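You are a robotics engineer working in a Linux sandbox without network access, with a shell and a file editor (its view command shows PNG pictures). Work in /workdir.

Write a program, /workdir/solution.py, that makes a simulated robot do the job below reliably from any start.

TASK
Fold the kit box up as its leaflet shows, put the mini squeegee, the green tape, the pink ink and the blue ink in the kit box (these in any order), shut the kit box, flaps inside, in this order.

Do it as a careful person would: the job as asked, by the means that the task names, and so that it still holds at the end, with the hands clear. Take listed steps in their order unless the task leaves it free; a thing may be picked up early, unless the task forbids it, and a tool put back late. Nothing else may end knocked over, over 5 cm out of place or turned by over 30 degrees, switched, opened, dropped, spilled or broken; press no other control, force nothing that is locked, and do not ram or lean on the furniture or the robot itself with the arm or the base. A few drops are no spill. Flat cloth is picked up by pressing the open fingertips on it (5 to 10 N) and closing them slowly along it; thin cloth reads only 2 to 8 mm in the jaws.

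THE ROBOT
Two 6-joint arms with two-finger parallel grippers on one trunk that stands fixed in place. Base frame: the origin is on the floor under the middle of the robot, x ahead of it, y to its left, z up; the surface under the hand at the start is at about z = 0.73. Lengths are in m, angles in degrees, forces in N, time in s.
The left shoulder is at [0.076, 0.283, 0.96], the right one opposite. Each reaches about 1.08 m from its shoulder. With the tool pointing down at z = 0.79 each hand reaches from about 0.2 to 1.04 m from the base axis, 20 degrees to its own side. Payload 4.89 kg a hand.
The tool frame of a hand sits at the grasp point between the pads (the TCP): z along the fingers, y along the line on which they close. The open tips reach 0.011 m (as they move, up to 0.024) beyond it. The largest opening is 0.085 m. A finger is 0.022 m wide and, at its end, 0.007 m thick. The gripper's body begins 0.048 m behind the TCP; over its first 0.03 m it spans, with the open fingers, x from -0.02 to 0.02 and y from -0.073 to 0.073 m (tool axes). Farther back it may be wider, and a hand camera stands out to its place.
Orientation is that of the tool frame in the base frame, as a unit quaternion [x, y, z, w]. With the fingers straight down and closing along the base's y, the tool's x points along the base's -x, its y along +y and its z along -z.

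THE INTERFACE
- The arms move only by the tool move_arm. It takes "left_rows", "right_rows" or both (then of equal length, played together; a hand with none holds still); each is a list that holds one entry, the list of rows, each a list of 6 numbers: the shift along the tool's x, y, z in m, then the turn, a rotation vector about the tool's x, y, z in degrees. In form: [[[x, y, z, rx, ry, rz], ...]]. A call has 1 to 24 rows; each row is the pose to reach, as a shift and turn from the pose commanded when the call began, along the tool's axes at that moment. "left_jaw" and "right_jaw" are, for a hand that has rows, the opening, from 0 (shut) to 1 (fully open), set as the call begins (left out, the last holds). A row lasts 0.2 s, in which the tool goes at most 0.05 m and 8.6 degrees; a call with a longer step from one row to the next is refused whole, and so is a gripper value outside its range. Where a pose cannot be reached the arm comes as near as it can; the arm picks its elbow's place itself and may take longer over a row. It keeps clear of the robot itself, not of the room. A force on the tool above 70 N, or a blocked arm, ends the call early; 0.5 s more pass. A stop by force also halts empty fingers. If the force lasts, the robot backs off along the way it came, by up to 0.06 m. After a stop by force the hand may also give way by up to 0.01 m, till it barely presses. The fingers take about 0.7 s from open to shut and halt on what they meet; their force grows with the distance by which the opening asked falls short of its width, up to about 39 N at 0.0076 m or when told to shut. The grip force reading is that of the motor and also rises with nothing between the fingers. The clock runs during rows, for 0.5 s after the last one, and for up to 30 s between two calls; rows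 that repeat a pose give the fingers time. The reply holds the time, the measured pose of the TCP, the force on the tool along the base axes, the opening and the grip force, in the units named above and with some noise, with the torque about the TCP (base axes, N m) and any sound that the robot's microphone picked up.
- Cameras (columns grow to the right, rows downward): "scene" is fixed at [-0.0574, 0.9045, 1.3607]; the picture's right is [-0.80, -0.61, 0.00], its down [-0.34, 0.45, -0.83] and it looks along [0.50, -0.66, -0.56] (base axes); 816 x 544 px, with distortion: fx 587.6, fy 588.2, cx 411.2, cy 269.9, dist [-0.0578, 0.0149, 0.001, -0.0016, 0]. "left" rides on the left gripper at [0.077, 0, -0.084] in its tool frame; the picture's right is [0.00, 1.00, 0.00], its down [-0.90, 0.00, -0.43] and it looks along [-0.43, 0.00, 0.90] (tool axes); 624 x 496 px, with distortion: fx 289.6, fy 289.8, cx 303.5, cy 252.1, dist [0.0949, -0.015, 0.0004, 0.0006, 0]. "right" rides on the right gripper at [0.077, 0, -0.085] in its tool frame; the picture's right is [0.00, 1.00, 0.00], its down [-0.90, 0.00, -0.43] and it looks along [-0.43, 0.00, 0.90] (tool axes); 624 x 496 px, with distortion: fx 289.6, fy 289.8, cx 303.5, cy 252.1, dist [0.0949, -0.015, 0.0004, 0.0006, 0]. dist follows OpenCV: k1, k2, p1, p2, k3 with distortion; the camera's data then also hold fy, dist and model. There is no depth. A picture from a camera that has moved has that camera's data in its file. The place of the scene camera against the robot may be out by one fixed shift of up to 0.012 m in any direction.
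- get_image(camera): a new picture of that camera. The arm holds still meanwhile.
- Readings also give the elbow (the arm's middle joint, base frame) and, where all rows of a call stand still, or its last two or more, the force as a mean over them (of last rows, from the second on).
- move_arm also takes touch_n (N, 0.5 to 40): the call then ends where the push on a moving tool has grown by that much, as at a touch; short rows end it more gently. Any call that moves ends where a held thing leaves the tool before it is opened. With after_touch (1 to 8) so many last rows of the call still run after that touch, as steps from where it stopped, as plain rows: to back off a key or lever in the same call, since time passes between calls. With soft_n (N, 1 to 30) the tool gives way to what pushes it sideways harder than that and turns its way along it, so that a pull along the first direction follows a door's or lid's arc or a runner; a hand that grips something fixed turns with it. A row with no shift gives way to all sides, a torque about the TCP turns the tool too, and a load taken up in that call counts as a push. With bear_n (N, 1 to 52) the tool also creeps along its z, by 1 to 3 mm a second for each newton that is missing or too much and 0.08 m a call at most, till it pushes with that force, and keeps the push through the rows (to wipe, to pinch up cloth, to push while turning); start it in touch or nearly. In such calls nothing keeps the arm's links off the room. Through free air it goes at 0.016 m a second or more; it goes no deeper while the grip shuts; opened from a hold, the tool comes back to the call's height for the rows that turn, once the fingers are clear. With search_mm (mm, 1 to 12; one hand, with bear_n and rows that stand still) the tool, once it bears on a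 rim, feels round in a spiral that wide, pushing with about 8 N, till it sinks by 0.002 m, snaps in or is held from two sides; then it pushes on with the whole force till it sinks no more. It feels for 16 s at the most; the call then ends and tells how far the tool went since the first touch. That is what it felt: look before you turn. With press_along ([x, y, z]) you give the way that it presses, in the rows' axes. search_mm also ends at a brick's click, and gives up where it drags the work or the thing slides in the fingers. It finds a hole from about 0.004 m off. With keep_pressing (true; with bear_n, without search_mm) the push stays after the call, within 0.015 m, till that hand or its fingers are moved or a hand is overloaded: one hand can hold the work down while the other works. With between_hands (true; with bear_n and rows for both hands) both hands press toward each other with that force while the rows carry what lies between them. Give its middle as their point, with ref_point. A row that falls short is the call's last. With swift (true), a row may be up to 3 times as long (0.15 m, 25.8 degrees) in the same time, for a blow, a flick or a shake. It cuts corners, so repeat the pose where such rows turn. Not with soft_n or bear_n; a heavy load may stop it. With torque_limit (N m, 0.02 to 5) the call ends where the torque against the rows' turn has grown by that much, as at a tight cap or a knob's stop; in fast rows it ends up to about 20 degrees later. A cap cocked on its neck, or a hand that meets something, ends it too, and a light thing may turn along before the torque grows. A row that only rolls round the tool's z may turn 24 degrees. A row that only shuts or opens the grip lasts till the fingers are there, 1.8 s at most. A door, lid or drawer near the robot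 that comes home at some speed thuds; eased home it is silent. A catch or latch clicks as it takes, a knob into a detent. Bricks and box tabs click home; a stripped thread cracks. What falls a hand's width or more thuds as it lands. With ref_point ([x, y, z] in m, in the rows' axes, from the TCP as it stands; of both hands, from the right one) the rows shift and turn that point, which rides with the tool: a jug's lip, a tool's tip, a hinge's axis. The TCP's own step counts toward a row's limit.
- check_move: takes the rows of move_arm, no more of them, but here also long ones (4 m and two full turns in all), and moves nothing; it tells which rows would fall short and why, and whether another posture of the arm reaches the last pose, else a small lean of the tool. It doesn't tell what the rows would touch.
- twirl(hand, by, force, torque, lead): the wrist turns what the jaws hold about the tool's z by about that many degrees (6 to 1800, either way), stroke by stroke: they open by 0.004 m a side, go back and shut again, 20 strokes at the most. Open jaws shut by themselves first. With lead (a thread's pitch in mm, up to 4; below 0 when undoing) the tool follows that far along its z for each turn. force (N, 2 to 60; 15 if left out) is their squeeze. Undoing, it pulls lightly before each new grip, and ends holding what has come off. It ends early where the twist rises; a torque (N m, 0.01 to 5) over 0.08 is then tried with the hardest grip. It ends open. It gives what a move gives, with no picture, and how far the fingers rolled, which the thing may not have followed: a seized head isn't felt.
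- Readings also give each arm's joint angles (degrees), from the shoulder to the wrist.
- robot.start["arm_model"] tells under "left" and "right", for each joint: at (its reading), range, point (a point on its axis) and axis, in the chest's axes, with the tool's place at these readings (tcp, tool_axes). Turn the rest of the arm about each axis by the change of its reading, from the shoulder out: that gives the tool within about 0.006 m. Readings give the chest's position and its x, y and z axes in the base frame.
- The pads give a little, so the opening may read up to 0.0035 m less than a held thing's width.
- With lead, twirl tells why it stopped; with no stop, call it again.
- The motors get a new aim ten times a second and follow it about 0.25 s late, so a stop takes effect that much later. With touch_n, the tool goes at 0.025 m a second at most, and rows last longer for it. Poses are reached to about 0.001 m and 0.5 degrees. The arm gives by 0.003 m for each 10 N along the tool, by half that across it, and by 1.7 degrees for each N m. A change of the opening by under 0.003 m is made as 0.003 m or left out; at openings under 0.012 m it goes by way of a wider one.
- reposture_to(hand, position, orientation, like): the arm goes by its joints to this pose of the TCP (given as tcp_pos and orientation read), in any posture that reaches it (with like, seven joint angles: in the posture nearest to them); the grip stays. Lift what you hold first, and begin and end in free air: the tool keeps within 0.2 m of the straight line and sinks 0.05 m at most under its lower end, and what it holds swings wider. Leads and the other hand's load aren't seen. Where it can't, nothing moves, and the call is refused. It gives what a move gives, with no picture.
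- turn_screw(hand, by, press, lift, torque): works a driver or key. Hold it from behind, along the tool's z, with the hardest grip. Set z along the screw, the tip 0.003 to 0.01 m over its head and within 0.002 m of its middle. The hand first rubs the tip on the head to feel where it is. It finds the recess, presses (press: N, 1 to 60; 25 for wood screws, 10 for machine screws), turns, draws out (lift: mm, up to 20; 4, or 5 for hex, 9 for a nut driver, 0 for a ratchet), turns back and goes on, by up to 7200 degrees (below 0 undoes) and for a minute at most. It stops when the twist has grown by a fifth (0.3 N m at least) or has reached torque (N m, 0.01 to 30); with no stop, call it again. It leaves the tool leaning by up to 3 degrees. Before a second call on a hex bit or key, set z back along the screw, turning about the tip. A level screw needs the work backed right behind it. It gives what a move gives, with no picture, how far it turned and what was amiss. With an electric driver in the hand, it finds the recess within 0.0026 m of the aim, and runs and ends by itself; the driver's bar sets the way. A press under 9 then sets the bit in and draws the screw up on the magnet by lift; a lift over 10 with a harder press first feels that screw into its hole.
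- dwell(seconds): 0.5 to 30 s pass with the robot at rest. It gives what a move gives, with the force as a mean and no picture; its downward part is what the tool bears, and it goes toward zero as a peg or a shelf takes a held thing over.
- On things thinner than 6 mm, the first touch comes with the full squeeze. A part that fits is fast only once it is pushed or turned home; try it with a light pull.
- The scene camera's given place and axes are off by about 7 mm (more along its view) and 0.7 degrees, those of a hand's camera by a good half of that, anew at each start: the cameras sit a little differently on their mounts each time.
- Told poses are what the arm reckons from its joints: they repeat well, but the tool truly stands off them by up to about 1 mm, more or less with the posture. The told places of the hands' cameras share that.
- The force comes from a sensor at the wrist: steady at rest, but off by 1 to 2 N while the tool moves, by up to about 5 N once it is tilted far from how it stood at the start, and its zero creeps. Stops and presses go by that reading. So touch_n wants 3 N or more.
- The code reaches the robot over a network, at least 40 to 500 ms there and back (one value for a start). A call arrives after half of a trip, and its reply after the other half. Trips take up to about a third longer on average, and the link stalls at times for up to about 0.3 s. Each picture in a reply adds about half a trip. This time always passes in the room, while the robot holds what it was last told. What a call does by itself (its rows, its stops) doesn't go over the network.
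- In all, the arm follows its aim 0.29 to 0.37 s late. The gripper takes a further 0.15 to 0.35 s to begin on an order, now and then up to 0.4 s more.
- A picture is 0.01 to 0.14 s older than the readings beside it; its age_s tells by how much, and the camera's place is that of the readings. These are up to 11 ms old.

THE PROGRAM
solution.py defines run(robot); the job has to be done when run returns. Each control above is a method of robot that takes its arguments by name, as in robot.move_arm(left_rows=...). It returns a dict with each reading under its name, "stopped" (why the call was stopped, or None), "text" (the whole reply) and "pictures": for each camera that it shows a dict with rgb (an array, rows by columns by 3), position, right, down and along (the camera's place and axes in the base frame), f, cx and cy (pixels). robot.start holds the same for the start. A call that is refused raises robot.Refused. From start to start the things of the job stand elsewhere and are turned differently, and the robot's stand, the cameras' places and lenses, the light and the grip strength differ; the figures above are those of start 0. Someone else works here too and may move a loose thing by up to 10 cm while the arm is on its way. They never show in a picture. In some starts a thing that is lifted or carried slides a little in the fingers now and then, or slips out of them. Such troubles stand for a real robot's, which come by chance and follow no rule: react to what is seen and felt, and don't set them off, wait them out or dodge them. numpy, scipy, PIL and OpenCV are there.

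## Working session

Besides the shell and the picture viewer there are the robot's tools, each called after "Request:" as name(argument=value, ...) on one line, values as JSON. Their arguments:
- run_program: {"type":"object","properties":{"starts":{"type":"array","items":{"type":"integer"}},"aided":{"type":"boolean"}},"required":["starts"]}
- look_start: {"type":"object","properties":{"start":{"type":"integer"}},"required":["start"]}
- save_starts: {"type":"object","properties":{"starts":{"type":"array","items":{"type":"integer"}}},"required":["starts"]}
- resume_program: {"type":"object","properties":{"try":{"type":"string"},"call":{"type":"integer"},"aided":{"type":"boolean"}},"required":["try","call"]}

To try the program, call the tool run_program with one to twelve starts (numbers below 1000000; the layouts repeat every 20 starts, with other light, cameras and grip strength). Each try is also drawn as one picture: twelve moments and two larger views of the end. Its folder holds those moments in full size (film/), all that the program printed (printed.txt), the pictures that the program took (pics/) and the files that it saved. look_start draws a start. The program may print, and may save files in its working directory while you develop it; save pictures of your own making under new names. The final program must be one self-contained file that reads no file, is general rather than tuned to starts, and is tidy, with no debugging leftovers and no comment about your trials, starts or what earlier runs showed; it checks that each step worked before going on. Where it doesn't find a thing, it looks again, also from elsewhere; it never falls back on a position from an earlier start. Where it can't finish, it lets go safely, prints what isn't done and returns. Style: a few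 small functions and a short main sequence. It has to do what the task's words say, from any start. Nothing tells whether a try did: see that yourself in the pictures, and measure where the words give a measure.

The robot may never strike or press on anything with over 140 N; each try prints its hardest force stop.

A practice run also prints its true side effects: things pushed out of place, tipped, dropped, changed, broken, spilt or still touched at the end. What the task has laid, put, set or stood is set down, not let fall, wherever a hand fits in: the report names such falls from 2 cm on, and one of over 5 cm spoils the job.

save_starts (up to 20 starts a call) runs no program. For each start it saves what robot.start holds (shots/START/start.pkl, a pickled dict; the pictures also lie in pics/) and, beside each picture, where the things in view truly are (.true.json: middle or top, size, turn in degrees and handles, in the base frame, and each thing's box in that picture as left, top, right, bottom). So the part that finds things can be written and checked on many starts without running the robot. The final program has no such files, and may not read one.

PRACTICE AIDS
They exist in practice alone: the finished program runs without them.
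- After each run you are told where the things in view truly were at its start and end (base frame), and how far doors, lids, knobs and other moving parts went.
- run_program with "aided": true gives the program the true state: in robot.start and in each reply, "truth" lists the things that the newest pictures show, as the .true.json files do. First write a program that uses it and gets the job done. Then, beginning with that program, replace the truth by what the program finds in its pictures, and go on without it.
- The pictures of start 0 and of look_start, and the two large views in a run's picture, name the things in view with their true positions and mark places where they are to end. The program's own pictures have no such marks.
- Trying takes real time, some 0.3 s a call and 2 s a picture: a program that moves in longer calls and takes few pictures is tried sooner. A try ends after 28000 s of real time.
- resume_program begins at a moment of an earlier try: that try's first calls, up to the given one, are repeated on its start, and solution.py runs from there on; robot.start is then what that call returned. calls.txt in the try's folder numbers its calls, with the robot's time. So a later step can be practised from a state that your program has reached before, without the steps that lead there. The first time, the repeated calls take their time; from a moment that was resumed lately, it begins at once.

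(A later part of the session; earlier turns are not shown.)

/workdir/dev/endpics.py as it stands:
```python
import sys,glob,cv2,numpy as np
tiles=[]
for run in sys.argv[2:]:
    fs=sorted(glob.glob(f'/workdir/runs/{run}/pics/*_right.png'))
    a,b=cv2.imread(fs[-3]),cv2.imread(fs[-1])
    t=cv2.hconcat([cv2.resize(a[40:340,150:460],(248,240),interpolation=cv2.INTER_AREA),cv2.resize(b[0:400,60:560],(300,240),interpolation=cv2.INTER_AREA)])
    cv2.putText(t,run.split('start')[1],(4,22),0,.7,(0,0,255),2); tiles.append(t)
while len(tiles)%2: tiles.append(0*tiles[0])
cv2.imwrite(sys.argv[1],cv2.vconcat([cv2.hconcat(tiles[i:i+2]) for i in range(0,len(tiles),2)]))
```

Request:
run_program(starts=[214,215,216,217,218,219])

```text
start 214: the program ran to its end; ended at 975 s after 446 calls; force stops 0; side effects: none; picture: runs/089_start214/film.png
truly, at the start (base frame, m): kit box middle [0.366, 0.242, 0.731], turned -9.0 degrees; mini squeegee middle [0.51, -0.127, 0.739], turned 101.0 degrees; kit box inside top [0.367, 0.244, 0.733], turned -9.0 degrees; green tape middle [0.472, 0.014, 0.739], turned -103.0 degrees; pink ink middle [0.406, -0.134, 0.744], turned -121.0 degrees; blue ink middle [0.321, -0.065, 0.744], turned -130.0 degrees; box leaflet middle [0.734, 0.358, 0.863], turned -84.0 degrees; kit box right back ear middle [0.493, 0.339, 0.731], turned to 0.0 degrees (shut 90.0, open 0.0); kit box right side middle [0.476, 0.225, 0.731], turned to 0.0 degrees (shut 90.0, open 0.0); kit box right lid wing middle [0.502, 0.453, 0.731], turned to 0.0 degrees (shut 90.0, open 0.0); kit box back wall middle [0.384, 0.357, 0.731], turned to -0.0 degrees (shut 90.0, open 0.0); kit box right front ear middle [0.457, 0.109, 0.731], turned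 to -0.0 degrees (shut 90.0, open 0.0); kit box lid middle [0.402, 0.466, 0.731], turned to 0.0 degrees (shut 90.0, open 0.0); letter i block middle [0.555, -0.3, 0.742], turned -110.0 degrees; letter p block middle [0.445, -0.305, 0.742], turned -78.0 degrees; kit box front wall middle [0.348, 0.128, 0.731], turned to -0.0 degrees (shut 90.0, open 0.0)
truly, at the end (base frame, m): kit box middle [0.398, 0.027, 0.731], turned 0.0 degrees; mini squeegee middle [0.421, 0.003, 0.742], turned 90.0 degrees; kit box inside top [0.398, 0.029, 0.733], turned 0.0 degrees; green tape middle [0.375, 0.074, 0.742], turned -75.0 degrees; pink ink middle [0.437, 0.074, 0.747], turned -92.0 degrees; blue ink middle [0.358, 0.001, 0.747], turned -100.0 degrees; kit box lid middle [0.398, 0.034, 0.777], turned to 94.3 degrees (shut 90.0, open 0.0); kit box wall top middle [0.397, -0.061, 0.78], turned to 84.8 degrees (shut 90.0, open 0.0); kit box left lid wing middle [0.318, 0.032, 0.758], turned to 94.5 degrees (shut 90.0, open 0.0); kit box back wall middle [0.399, 0.12, 0.756], turned to 87.5 degrees (shut 90.0, open 0.0); kit box left side middle [0.312, 0.028, 0.756], turned to 91.2 degrees (shut 90.0, open 0.0); kit box right lid wing middle [0.48, 0.031, 0.758], turned to 90.4 degrees (shut 90.0, open 0.0); kit box left back ear middle [0.34, 0.116, 0.755], turned to 89.5 degrees (shut 90.0, open 0.0); kit box right side middle [0.484, 0.027, 0.756], turned to 91.2 degrees (shut 90.0, open 0.0); kit box right back ear middle [0.458, 0.115, 0.755], turned to 89.5 degrees (shut 90.0, open 0.0); kit box inner wall middle [0.397, -0.058, 0.756], turned to 94.7 degrees (shut 90.0, open 0.0)
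truly, parts that move: kit box right back ear turns from 90 (shut) to 0 (open) degrees: 0 at the start, -13.5 to 164.2 on the way, 89.5 at the end; kit box right side turns from 90 (shut) to 0 (open) degrees: 0 at the start, 0 to 141 on the way, 91.2 at the end; kit box right lid wing turns from 90 (shut) to 0 (open) degrees: 0 at the start, 0 to 162.3 on the way, 90.4 at the end; kit box back wall turns from 90 (shut) to 0 (open) degrees: -0 at the start, -1.8 to 87.5 on the way, 87.5 at the end; kit box right front ear turns from 90 (shut) to 0 (open) degrees: -0 at the start, -13.5 to 159.5 on the way, 89.6 at the end; kit box lid turns from 90 (shut) to 0 (open) degrees: 0 at the start, -1.4 to 94.4 on the way, 94.3 at the end; kit box front wall turns from 90 (shut) to 0 (open) degrees: -0 at the start, -0.1 to 90.8 on the way, 89.4 at the end; kit box inner wall turns from 90 (shut) to 0 (open) degrees: 0 at the start, 0 to 148.8 on the way, 94.7 at the end
The kit box is folded, packed and shut.

start 215: the program ran to its end; ended at 777 s after 385 calls; force stops 0; side effects: none; picture: runs/089_start215/film.png
truly, at the start (base frame, m): kit box middle [0.347, 0.116, 0.731], turned -17.0 degrees; mini squeegee middle [0.638, -0.138, 0.739], turned 57.0 degrees; kit box inside top [0.348, 0.117, 0.733], turned -17.0 degrees; green tape middle [0.457, -0.135, 0.739], turned 153.0 degrees; pink ink middle [0.393, -0.233, 0.744], turned 84.0 degrees; blue ink middle [0.274, -0.205, 0.744], turned -154.0 degrees; box leaflet middle [0.675, 0.162, 0.863], turned -86.0 degrees; letter i block middle [0.505, -0.45, 0.742], turned -110.0 degrees; letter p block middle [0.395, -0.455, 0.742], turned -78.0 degrees; kit box right back ear middle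 [0.486, 0.195, 0.731], turned to 0.0 degrees (shut 90.0, open 0.0); kit box right lid wing middle [0.509, 0.307, 0.731], turned to 0.0 degrees (shut 90.0, open 0.0); kit box right side middle [0.453, 0.084, 0.731], turned to 0.0 degrees (shut 90.0, open 0.0); leaf block middle [0.295, -0.56, 0.742], turned -10.0 degrees; type leaflet middle [0.714, -0.71, 0.863], turned -90.0 degrees; kit box back wall middle [0.38, 0.227, 0.731], turned to -0.0 degrees (shut 90.0, open 0.0); kit box lid middle [0.412, 0.333, 0.731], turned to 0.0 degrees (shut 90.0, open 0.0)
truly, at the end (base frame, m): kit box middle [0.398, 0.029, 0.731], turned 0.0 degrees; mini squeegee middle [0.421, 0.005, 0.742], turned 89.0 degrees; kit box inside top [0.398, 0.03, 0.733], turned 0.0 degrees; green tape middle [0.373, 0.076, 0.742], turned -177.0 degrees; kit box lid middle [0.398, 0.036, 0.776], turned to 94.6 degrees (shut 90.0, open 0.0); kit box wall top middle [0.397, -0.06, 0.78], turned to 84.2 degrees (shut 90.0, open 0.0); kit box left lid wing middle [0.317, 0.034, 0.757], turned to 93.5 degrees (shut 90.0, open 0.0); kit box back wall middle [0.398, 0.121, 0.756], turned to 87.5 degrees (shut 90.0, open 0.0); kit box left side middle [0.312, 0.029, 0.756], turned to 91.2 degrees (shut 90.0, open 0.0); kit box left back ear middle [0.339, 0.118, 0.755], turned to 89.5 degrees (shut 90.0, open 0.0); kit box right lid wing middle [0.479, 0.033, 0.757], turned to 90.4 degrees (shut 90.0, open 0.0); kit box right side middle [0.484, 0.028, 0.756], turned to 91.0 degrees (shut 90.0, open 0.0); kit box right back ear middle [0.457, 0.117, 0.755], turned to 89.5 degrees (shut 90.0, open 0.0); kit box inner wall middle [0.397, -0.056, 0.757], turned to 95.0 degrees (shut 90.0, open 0.0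); kit box lid flap middle [0.397, -0.051, 0.753], turned to 85.0 degrees (shut 90.0, open 0.0); kit box front wall middle [0.397, -0.063, 0.756], turned to 89.4 degrees (shut 90.0, open 0.0)
truly, parts that move: kit box right back ear turns from 90 (shut) to 0 (open) degrees: 0 at the start, -16.5 to 162.4 on the way, 89.5 at the end; kit box right lid wing turns from 90 (shut) to 0 (open) degrees: 0 at the start, 0 to 160 on the way, 90.4 at the end; kit box right side turns from 90 (shut) to 0 (open) degrees: 0 at the start, 0 to 142.1 on the way, 91 at the end; kit box back wall turns from 90 (shut) to 0 (open) degrees: -0 at the start, -1.6 to 87.5 on the way, 87.5 at the end; kit box lid turns from 90 (shut) to 0 (open) degrees: 0 at the start, -1.3 to 94.7 on the way, 94.6 at the end; kit box lid flap turns from 90 (shut) to 0 (open) degrees: 0 at the start, -0.1 to 109.6 on the way, 85 at the end; kit box left lid wing turns from 90 (shut) to 0 (open) degrees: 0 at the start, 0 to 160.2 on the way, 93.5 at the end; kit box left back ear turns from 90 (shut) to 0 (open) degrees: 0 at the start, -11.9 to 164.2 on the way, 89.5 at the end
The kit box is folded, packed and shut.

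start 216: the program ran to its end; ended at 816 s after 370 calls; force stops 0; side effects: none; picture: runs/089_start216/film.png
truly, at the start (base frame, m): kit box middle [0.456, 0.087, 0.731], turned -9.0 degrees; mini squeegee middle [0.379, -0.143, 0.739], turned -94.0 degrees; kit box inside top [0.456, 0.089, 0.733], turned -9.0 degrees; green tape middle [0.354, -0.265, 0.739], turned 9.0 degrees; pink ink middle [0.556, -0.155, 0.744], turned -63.0 degrees; blue ink middle [0.307, -0.164, 0.744], turned -99.0 degrees; kit box right side middle [0.565, 0.069, 0.731], turned to 0.0 degrees (shut 90.0, open 0.0); letter i block middle [0.555, -0.35, 0.742], turned -110.0 degrees; kit box right back ear middle [0.584, 0.183, 0.731], turned to 0.0 degrees (shut 90.0, open 0.0); kit box back wall middle [0.475, 0.201, 0.731], turned to -0.0 degrees (shut 90.0, open 0.0); letter p block middle [0.445, -0.355, 0.742], turned -78.0 degrees; box leaflet middle [0.789, 0.174, 0.863], turned -80.0 degrees; kit box right front ear middle [0.546, -0.047, 0.731], turned to -0.0 degrees (shut 90.0, open 0.0); kit box front wall middle [0.437, -0.027, 0.731], turned to -0.0 degrees (shut 90.0, open 0.0); kit box wall top middle [0.433, -0.054, 0.731], turned to -0.0 degrees (shut 90.0, open 0.0); kit box left side middle [0.347, 0.105, 0.731], turned to 0.0 degrees (shut 90.0, open 0.0)
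truly, at the end (base frame, m): kit box middle [0.398, 0.027, 0.731], turned -1.0 degrees; mini squeegee middle [0.423, 0.003, 0.742], turned -91.0 degrees; kit box inside top [0.398, 0.029, 0.733], turned -1.0 degrees; green tape middle [0.377, 0.074, 0.742], turned 22.0 degrees; pink ink middle [0.44, 0.073, 0.747], turned -34.0 degrees; blue ink middle [0.358, 0.002, 0.747], turned -70.0 degrees; kit box lid middle [0.398, 0.034, 0.777], turned to 94.2 degrees (shut 90.0, open 0.0); kit box wall top middle [0.397, -0.062, 0.78], turned to 85.6 degrees (shut 90.0, open 0.0); kit box left lid wing middle [0.317, 0.032, 0.758], turned to 92.8 degrees (shut 90.0, open 0.0); kit box back wall middle [0.399, 0.119, 0.756], turned to 87.5 degrees (shut 90.0, open 0.0); kit box left side middle [0.312, 0.028, 0.756], turned to 91.2 degrees (shut 90.0, open 0.0); kit box right lid wing middle [0.48, 0.03, 0.758], turned to 90.3 degrees (shut 90.0, open 0.0); kit box left back ear middle [0.34, 0.116, 0.755], turned to 89.5 degrees (shut 90.0, open 0.0); kit box right side middle [0.485, 0.026, 0.756], turned to 89.8 degrees (shut 90.0, open 0.0); kit box right back ear middle [0.459, 0.115, 0.756], turned to 89.4 degrees (shut 90.0, open 0.0); kit box inner wall middle [0.397, -0.058, 0.756], turned to 93.8 degrees (shut 90.0, open 0.0)
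truly, parts that move: kit box right side turns from 90 (shut) to 0 (open) degrees: 0 at the start, 0 to 140.3 on the way, 89.8 at the end; kit box right back ear turns from 90 (shut) to 0 (open) degrees: 0 at the start, -12.1 to 163.1 on the way, 89.4 at the end; kit box back wall turns from 90 (shut) to 0 (open) degrees: -0 at the start, -2.4 to 87.5 on the way, 87.5 at the end; kit box right front ear turns from 90 (shut) to 0 (open) degrees: -0 at the start, -12.1 to 157.4 on the way, 89.6 at the end; kit box front wall turns from 90 (shut) to 0 (open) degrees: -0 at the start, -0.1 to 91.1 on the way, 89.4 at the end; kit box wall top turns from 90 (shut) to 0 (open) degrees: -0 at the start, -0 to 92.2 on the way, 85.6 at the end; kit box left side turns from 90 (shut) to 0 (open) degrees: 0 at the start, 0 to 140.3 on the way, 91.2 at the end; kit box lid flap turns from 90 (shut) to 0 (open) degrees: 0 at the start, 0 to 104.6 on the way, 85.2 at the end
The kit box is folded, packed and shut.

start 217: the program ran to its end; ended at 829 s after 386 calls; force stops 0; side effects: none; picture: runs/089_start217/film.png
truly, at the start (base frame, m): kit box middle [0.396, 0.226, 0.731], turned 6.0 degrees; mini squeegee middle [0.502, -0.05, 0.739], turned 83.0 degrees; kit box inside top [0.396, 0.227, 0.733], turned 6.0 degrees; green tape middle [0.429, -0.248, 0.739], turned -126.0 degrees; pink ink middle [0.359, -0.149, 0.744], turned -160.0 degrees; blue ink middle [0.338, -0.252, 0.744], turned 141.0 degrees; box leaflet middle [0.704, 0.163, 0.863], turned -98.0 degrees; letter i block middle [0.505, -0.35, 0.742], turned -110.0 degrees; kit box right side middle [0.506, 0.238, 0.731], turned to 0.0 degrees (shut 90.0, open 0.0); kit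 box right front ear middle [0.519, 0.121, 0.731], turned to -0.0 degrees (shut 90.0, open 0.0); kit box right back ear middle [0.493, 0.353, 0.731], turned to 0.0 degrees (shut 90.0, open 0.0); letter p block middle [0.395, -0.355, 0.742], turned -78.0 degrees; type leaflet middle [0.714, -0.61, 0.863], turned -90.0 degrees; kit box front wall middle [0.409, 0.111, 0.731], turned to -0.0 degrees (shut 90.0, open 0.0); kit box back wall middle [0.383, 0.341, 0.731], turned to -0.0 degrees (shut 90.0, open 0.0); kit box right lid wing middle [0.47, 0.465, 0.731], turned to 0.0 degrees (shut 90.0, open 0.0)
truly, at the end (base frame, m): kit box middle [0.398, 0.025, 0.731], turned 0.0 degrees; mini squeegee middle [0.421, 0.001, 0.742], turned 90.0 degrees; kit box inside top [0.398, 0.027, 0.733], turned 0.0 degrees; green tape middle [0.373, 0.072, 0.742], turned -97.0 degrees; pink ink middle [0.438, 0.073, 0.747], turned -131.0 degrees; blue ink middle [0.359, 0.001, 0.747], turned 171.0 degrees; kit box lid middle [0.398, 0.032, 0.776], turned to 94.5 degrees (shut 90.0, open 0.0); kit box wall top middle [0.397, -0.063, 0.78], turned to 85.4 degrees (shut 90.0, open 0.0); kit box left lid wing middle [0.317, 0.031, 0.757], turned to 93.0 degrees (shut 90.0, open 0.0); kit box back wall middle [0.399, 0.118, 0.756], turned to 87.6 degrees (shut 90.0, open 0.0); kit box left side middle [0.312, 0.026, 0.756], turned to 91.2 degrees (shut 90.0, open 0.0); kit box left back ear middle [0.34, 0.114, 0.755], turned to 90.7 degrees (shut 90.0, open 0.0); kit box right lid wing middle [0.48, 0.029, 0.757], turned to 89.8 degrees (shut 90.0, open 0.0); kit box right side middle [0.484, 0.025, 0.756], turned to 91.3 degrees (shut 90.0, open 0.0); kit box right back ear middle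 [0.458, 0.113, 0.755], turned to 90.5 degrees (shut 90.0, open 0.0); kit box inner wall middle [0.397, -0.06, 0.756], turned to 94.5 degrees (shut 90.0, open 0.0)
truly, parts that move: kit box right side turns from 90 (shut) to 0 (open) degrees: 0 at the start, 0 to 142 on the way, 91.3 at the end; kit box right front ear turns from 90 (shut) to 0 (open) degrees: -0 at the start, -16.3 to 156.7 on the way, 89.6 at the end; kit box right back ear turns from 90 (shut) to 0 (open) degrees: 0 at the start, -16.3 to 163.3 on the way, 90.5 at the end; kit box front wall turns from 90 (shut) to 0 (open) degrees: -0 at the start, -0.1 to 91 on the way, 89.5 at the end; kit box back wall turns from 90 (shut) to 0 (open) degrees: -0 at the start, -1.8 to 87.6 on the way, 87.6 at the end; kit box right lid wing turns from 90 (shut) to 0 (open) degrees: 0 at the start, 0 to 160.8 on the way, 89.8 at the end; kit box lid flap turns from 90 (shut) to 0 (open) degrees: 0 at the start, -0.1 to 107.5 on the way, 84.4 at the end; kit box lid turns from 90 (shut) to 0 (open) degrees: 0 at the start, -1.5 to 94.6 on the way, 94.5 at the end
The kit box is folded, packed and shut.

start 218: the program ran to its end; ended at 894 s after 446 calls; force stops 0; side effects: none; picture: runs/089_start218/film.png
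truly, at the start (base frame, m): kit box middle [0.354, 0.333, 0.731], turned -10.0 degrees; mini squeegee middle [0.413, 0.036, 0.739], turned -99.0 degrees; kit box inside top [0.354, 0.334, 0.733], turned -10.0 degrees; green tape middle [0.497, -0.111, 0.739], turned 51.0 degrees; blue ink middle [0.317, 0.065, 0.744], turned -121.0 degrees; kit box right lid wing middle [0.494, 0.541, 0.731], turned to 0.0 degrees (shut 90.0, open 0.0); kit box right back ear middle [0.483, 0.426, 0.731], turned to 0.0 degrees (shut 90.0, open 0.0); kit box lid middle [0.394, 0.555, 0.731], turned to 0.0 degrees (shut 90.0, open 0.0); letter i block middle [0.505, -0.25, 0.742], turned -110.0 degrees; kit box back wall middle [0.374, 0.447, 0.731], turned to -0.0 degrees (shut 90.0, open 0.0); kit box right side middle [0.463, 0.313, 0.731], turned to 0.0 degrees (shut 90.0, open 0.0); kit box lid flap middle [0.413, 0.66, 0.731], turned to 0.0 degrees (shut 90.0, open 0.0); letter p block middle [0.395, -0.255, 0.742], turned -78.0 degrees; kit box left lid wing middle [0.296, 0.577, 0.731], turned to 0.0 degrees (shut 90.0, open 0.0); kit box left back ear middle [0.266, 0.466, 0.731], turned to 0.0 degrees (shut 90.0, open 0.0); box leaflet middle [0.741, 0.21, 0.863], turned -86.0 degrees
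truly, at the end (base frame, m): kit box middle [0.399, 0.029, 0.731], turned 0.0 degrees; mini squeegee middle [0.421, 0.005, 0.742], turned -90.0 degrees; kit box inside top [0.399, 0.03, 0.733], turned 0.0 degrees; green tape middle [0.373, 0.077, 0.742], turned 66.0 degrees; pink ink middle [0.438, 0.077, 0.747], turned 134.0 degrees; blue ink middle [0.357, 0.004, 0.747], turned -91.0 degrees; kit box lid middle [0.399, 0.036, 0.777], turned to 93.9 degrees (shut 90.0, open 0.0); kit box wall top middle [0.398, -0.06, 0.78], turned to 84.7 degrees (shut 90.0, open 0.0); kit box left lid wing middle [0.318, 0.033, 0.759], turned to 93.4 degrees (shut 90.0, open 0.0); kit box back wall middle [0.399, 0.121, 0.756], turned to 87.5 degrees (shut 90.0, open 0.0); kit box left side middle [0.313, 0.029, 0.756], turned to 91.2 degrees (shut 90.0, open 0.0); kit box left back ear middle [0.34, 0.117, 0.755], turned to 89.5 degrees (shut 90.0, open 0.0); kit box right lid wing middle [0.48, 0.032, 0.759], turned to 90.2 degrees (shut 90.0, open 0.0); kit box right back ear middle [0.458, 0.116, 0.755], turned to 89.7 degrees (shut 90.0, open 0.0); kit box right side middle [0.484, 0.028, 0.756], turned to 91.3 degrees (shut 90.0, open 0.0); kit box lid flap middle [0.398, -0.052, 0.756], turned to 85.0 degrees (shut 90.0, open 0.0)
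truly, parts that move: kit box right lid wing turns from 90 (shut) to 0 (open) degrees: 0 at the start, 0 to 161.4 on the way, 90.2 at the end; kit box right back ear turns from 90 (shut) to 0 (open) degrees: 0 at the start, -16.8 to 164.6 on the way, 89.7 at the end; kit box lid turns from 90 (shut) to 0 (open) degrees: 0 at the start, -1.4 to 94 on the way, 93.9 at the end; kit box back wall turns from 90 (shut) to 0 (open) degrees: -0 at the start, -1.8 to 87.5 on the way, 87.5 at the end; kit box right side turns from 90 (shut) to 0 (open) degrees: 0 at the start, 0 to 142.2 on the way, 91.3 at the end; kit box lid flap turns from 90 (shut) to 0 (open) degrees: 0 at the start, 0 to 110 on the way, 85 at the end; kit box left lid wing turns from 90 (shut) to 0 (open) degrees: 0 at the start, 0 to 159.6 on the way, 93.4 at the end; kit box left back ear turns from 90 (shut) to 0 (open) degrees: 0 at the start, -15.9 to 161.6 on the way, 89.5 at the end
The kit box is folded, packed and shut.

start 219: the program ran to its end; ended at 747 s after 370 calls; force stops 0; side effects: none; picture: runs/089_start219/film.png
truly, at the start (base frame, m): kit box middle [0.475, 0.211, 0.731], turned 13.0 degrees; mini squeegee middle [0.707, -0.094, 0.739], turned 98.0 degrees; kit box inside top [0.474, 0.212, 0.733], turned 13.0 degrees; green tape middle [0.616, -0.021, 0.739], turned -35.0 degrees; pink ink middle [0.531, -0.034, 0.744], turned -153.0 degrees; blue ink middle [0.423, -0.24, 0.744], turned -170.0 degrees; kit box back wall middle [0.449, 0.324, 0.731], turned to -0.0 degrees (shut 90.0, open 0.0); kit box right back ear middle [0.557, 0.348, 0.731], turned to 0.0 degrees (shut 90.0, open 0.0); kit box right side middle [0.583, 0.236, 0.731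], turned to 0.0 degrees (shut 90.0, open 0.0); kit box left back ear middle [0.341, 0.298, 0.731], turned to 0.0 degrees (shut 90.0, open 0.0); box leaflet middle [0.759, 0.294, 0.863], turned -86.0 degrees; kit box left side middle [0.367, 0.186, 0.731], turned to 0.0 degrees (shut 90.0, open 0.0); kit box lid middle [0.424, 0.431, 0.731], turned to 0.0 degrees (shut 90.0, open 0.0); kit box inner wall middle [0.513, 0.045, 0.731], turned to 0.0 degrees (shut 90.0, open 0.0); kit box right lid wing middle [0.522, 0.457, 0.731], turned to 0.0 degrees (shut 90.0, open 0.0); kit box front wall middle [0.501, 0.098, 0.731], turned to -0.0 degrees (shut 90.0, open 0.0)
truly, at the end (base frame, m): kit box middle [0.398, 0.027, 0.731], turned 0.0 degrees; kit box inside top [0.398, 0.029, 0.733], turned 0.0 degrees; green tape middle [0.375, 0.074, 0.742], turned -6.0 degrees; pink ink middle [0.438, 0.072, 0.747], turned -94.0 degrees; kit box lid middle [0.398, 0.034, 0.776], turned to 94.6 degrees (shut 90.0, open 0.0); kit box wall top middle [0.397, -0.062, 0.78], turned to 84.7 degrees (shut 90.0, open 0.0); kit box left lid wing middle [0.317, 0.032, 0.757], turned to 92.9 degrees (shut 90.0, open 0.0); kit box back wall middle [0.398, 0.12, 0.756], turned to 87.5 degrees (shut 90.0, open 0.0); kit box left side middle [0.312, 0.028, 0.756], turned to 91.2 degrees (shut 90.0, open 0.0); kit box right lid wing middle [0.48, 0.031, 0.757], turned to 90.1 degrees (shut 90.0, open 0.0); kit box left back ear middle [0.339, 0.116, 0.755], turned to 89.5 degrees (shut 90.0, open 0.0); kit box right side middle [0.484, 0.026, 0.756], turned to 89.6 degrees (shut 90.0, open 0.0); kit box right back ear middle [0.458, 0.115, 0.756], turned to 89.4 degrees (shut 90.0, open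 0.0); kit box inner wall middle [0.397, -0.058, 0.756], turned to 94.7 degrees (shut 90.0, open 0.0); kit box lid flap middle [0.397, -0.053, 0.754], turned to 84.8 degrees (shut 90.0, open 0.0); kit box front wall middle [0.397, -0.065, 0.756], turned to 89.4 degrees (shut 90.0, open 0.0)
truly, parts that move: kit box back wall turns from 90 (shut) to 0 (open) degrees: -0 at the start, -1.8 to 87.5 on the way, 87.5 at the end; kit box right back ear turns from 90 (shut) to 0 (open) degrees: 0 at the start, -13.7 to 162.4 on the way, 89.4 at the end; kit box right side turns from 90 (shut) to 0 (open) degrees: 0 at the start, 0 to 141.1 on the way, 89.6 at the end; kit box left back ear turns from 90 (shut) to 0 (open) degrees: 0 at the start, -14.4 to 161.2 on the way, 89.5 at the end; kit box left side turns from 90 (shut) to 0 (open) degrees: 0 at the start, -0.6 to 141.4 on the way, 91.2 at the end; kit box lid turns from 90 (shut) to 0 (open) degrees: 0 at the start, -1.3 to 94.6 on the way, 94.6 at the end; kit box inner wall turns from 90 (shut) to 0 (open) degrees: 0 at the start, 0 to 147.2 on the way, 94.7 at the end; kit box right lid wing turns from 90 (shut) to 0 (open) degrees: 0 at the start, 0 to 158.2 on the way, 90.1 at the end
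The kit box is folded, packed and shut.
```

```bash
cd /workdir/dev && python3 endpics.py /tmp/end_b.png 089_start214 089_start215 089_start216 089_start217 089_start218 089_start219 && for s in 214 215 216 217 218 219; do echo "== $s"; cat /workdir/runs/089_start$s/printed.txt | tail -8; done
```

```text
== 214
The kit box is folded, packed and shut.
== 215
The kit box is folded, packed and shut.
== 216
The kit box is folded, packed and shut.
== 217
The kit box is folded, packed and shut.
== 218
The kit box is folded, packed and shut.
== 219
The kit box is folded, packed and shut.
```

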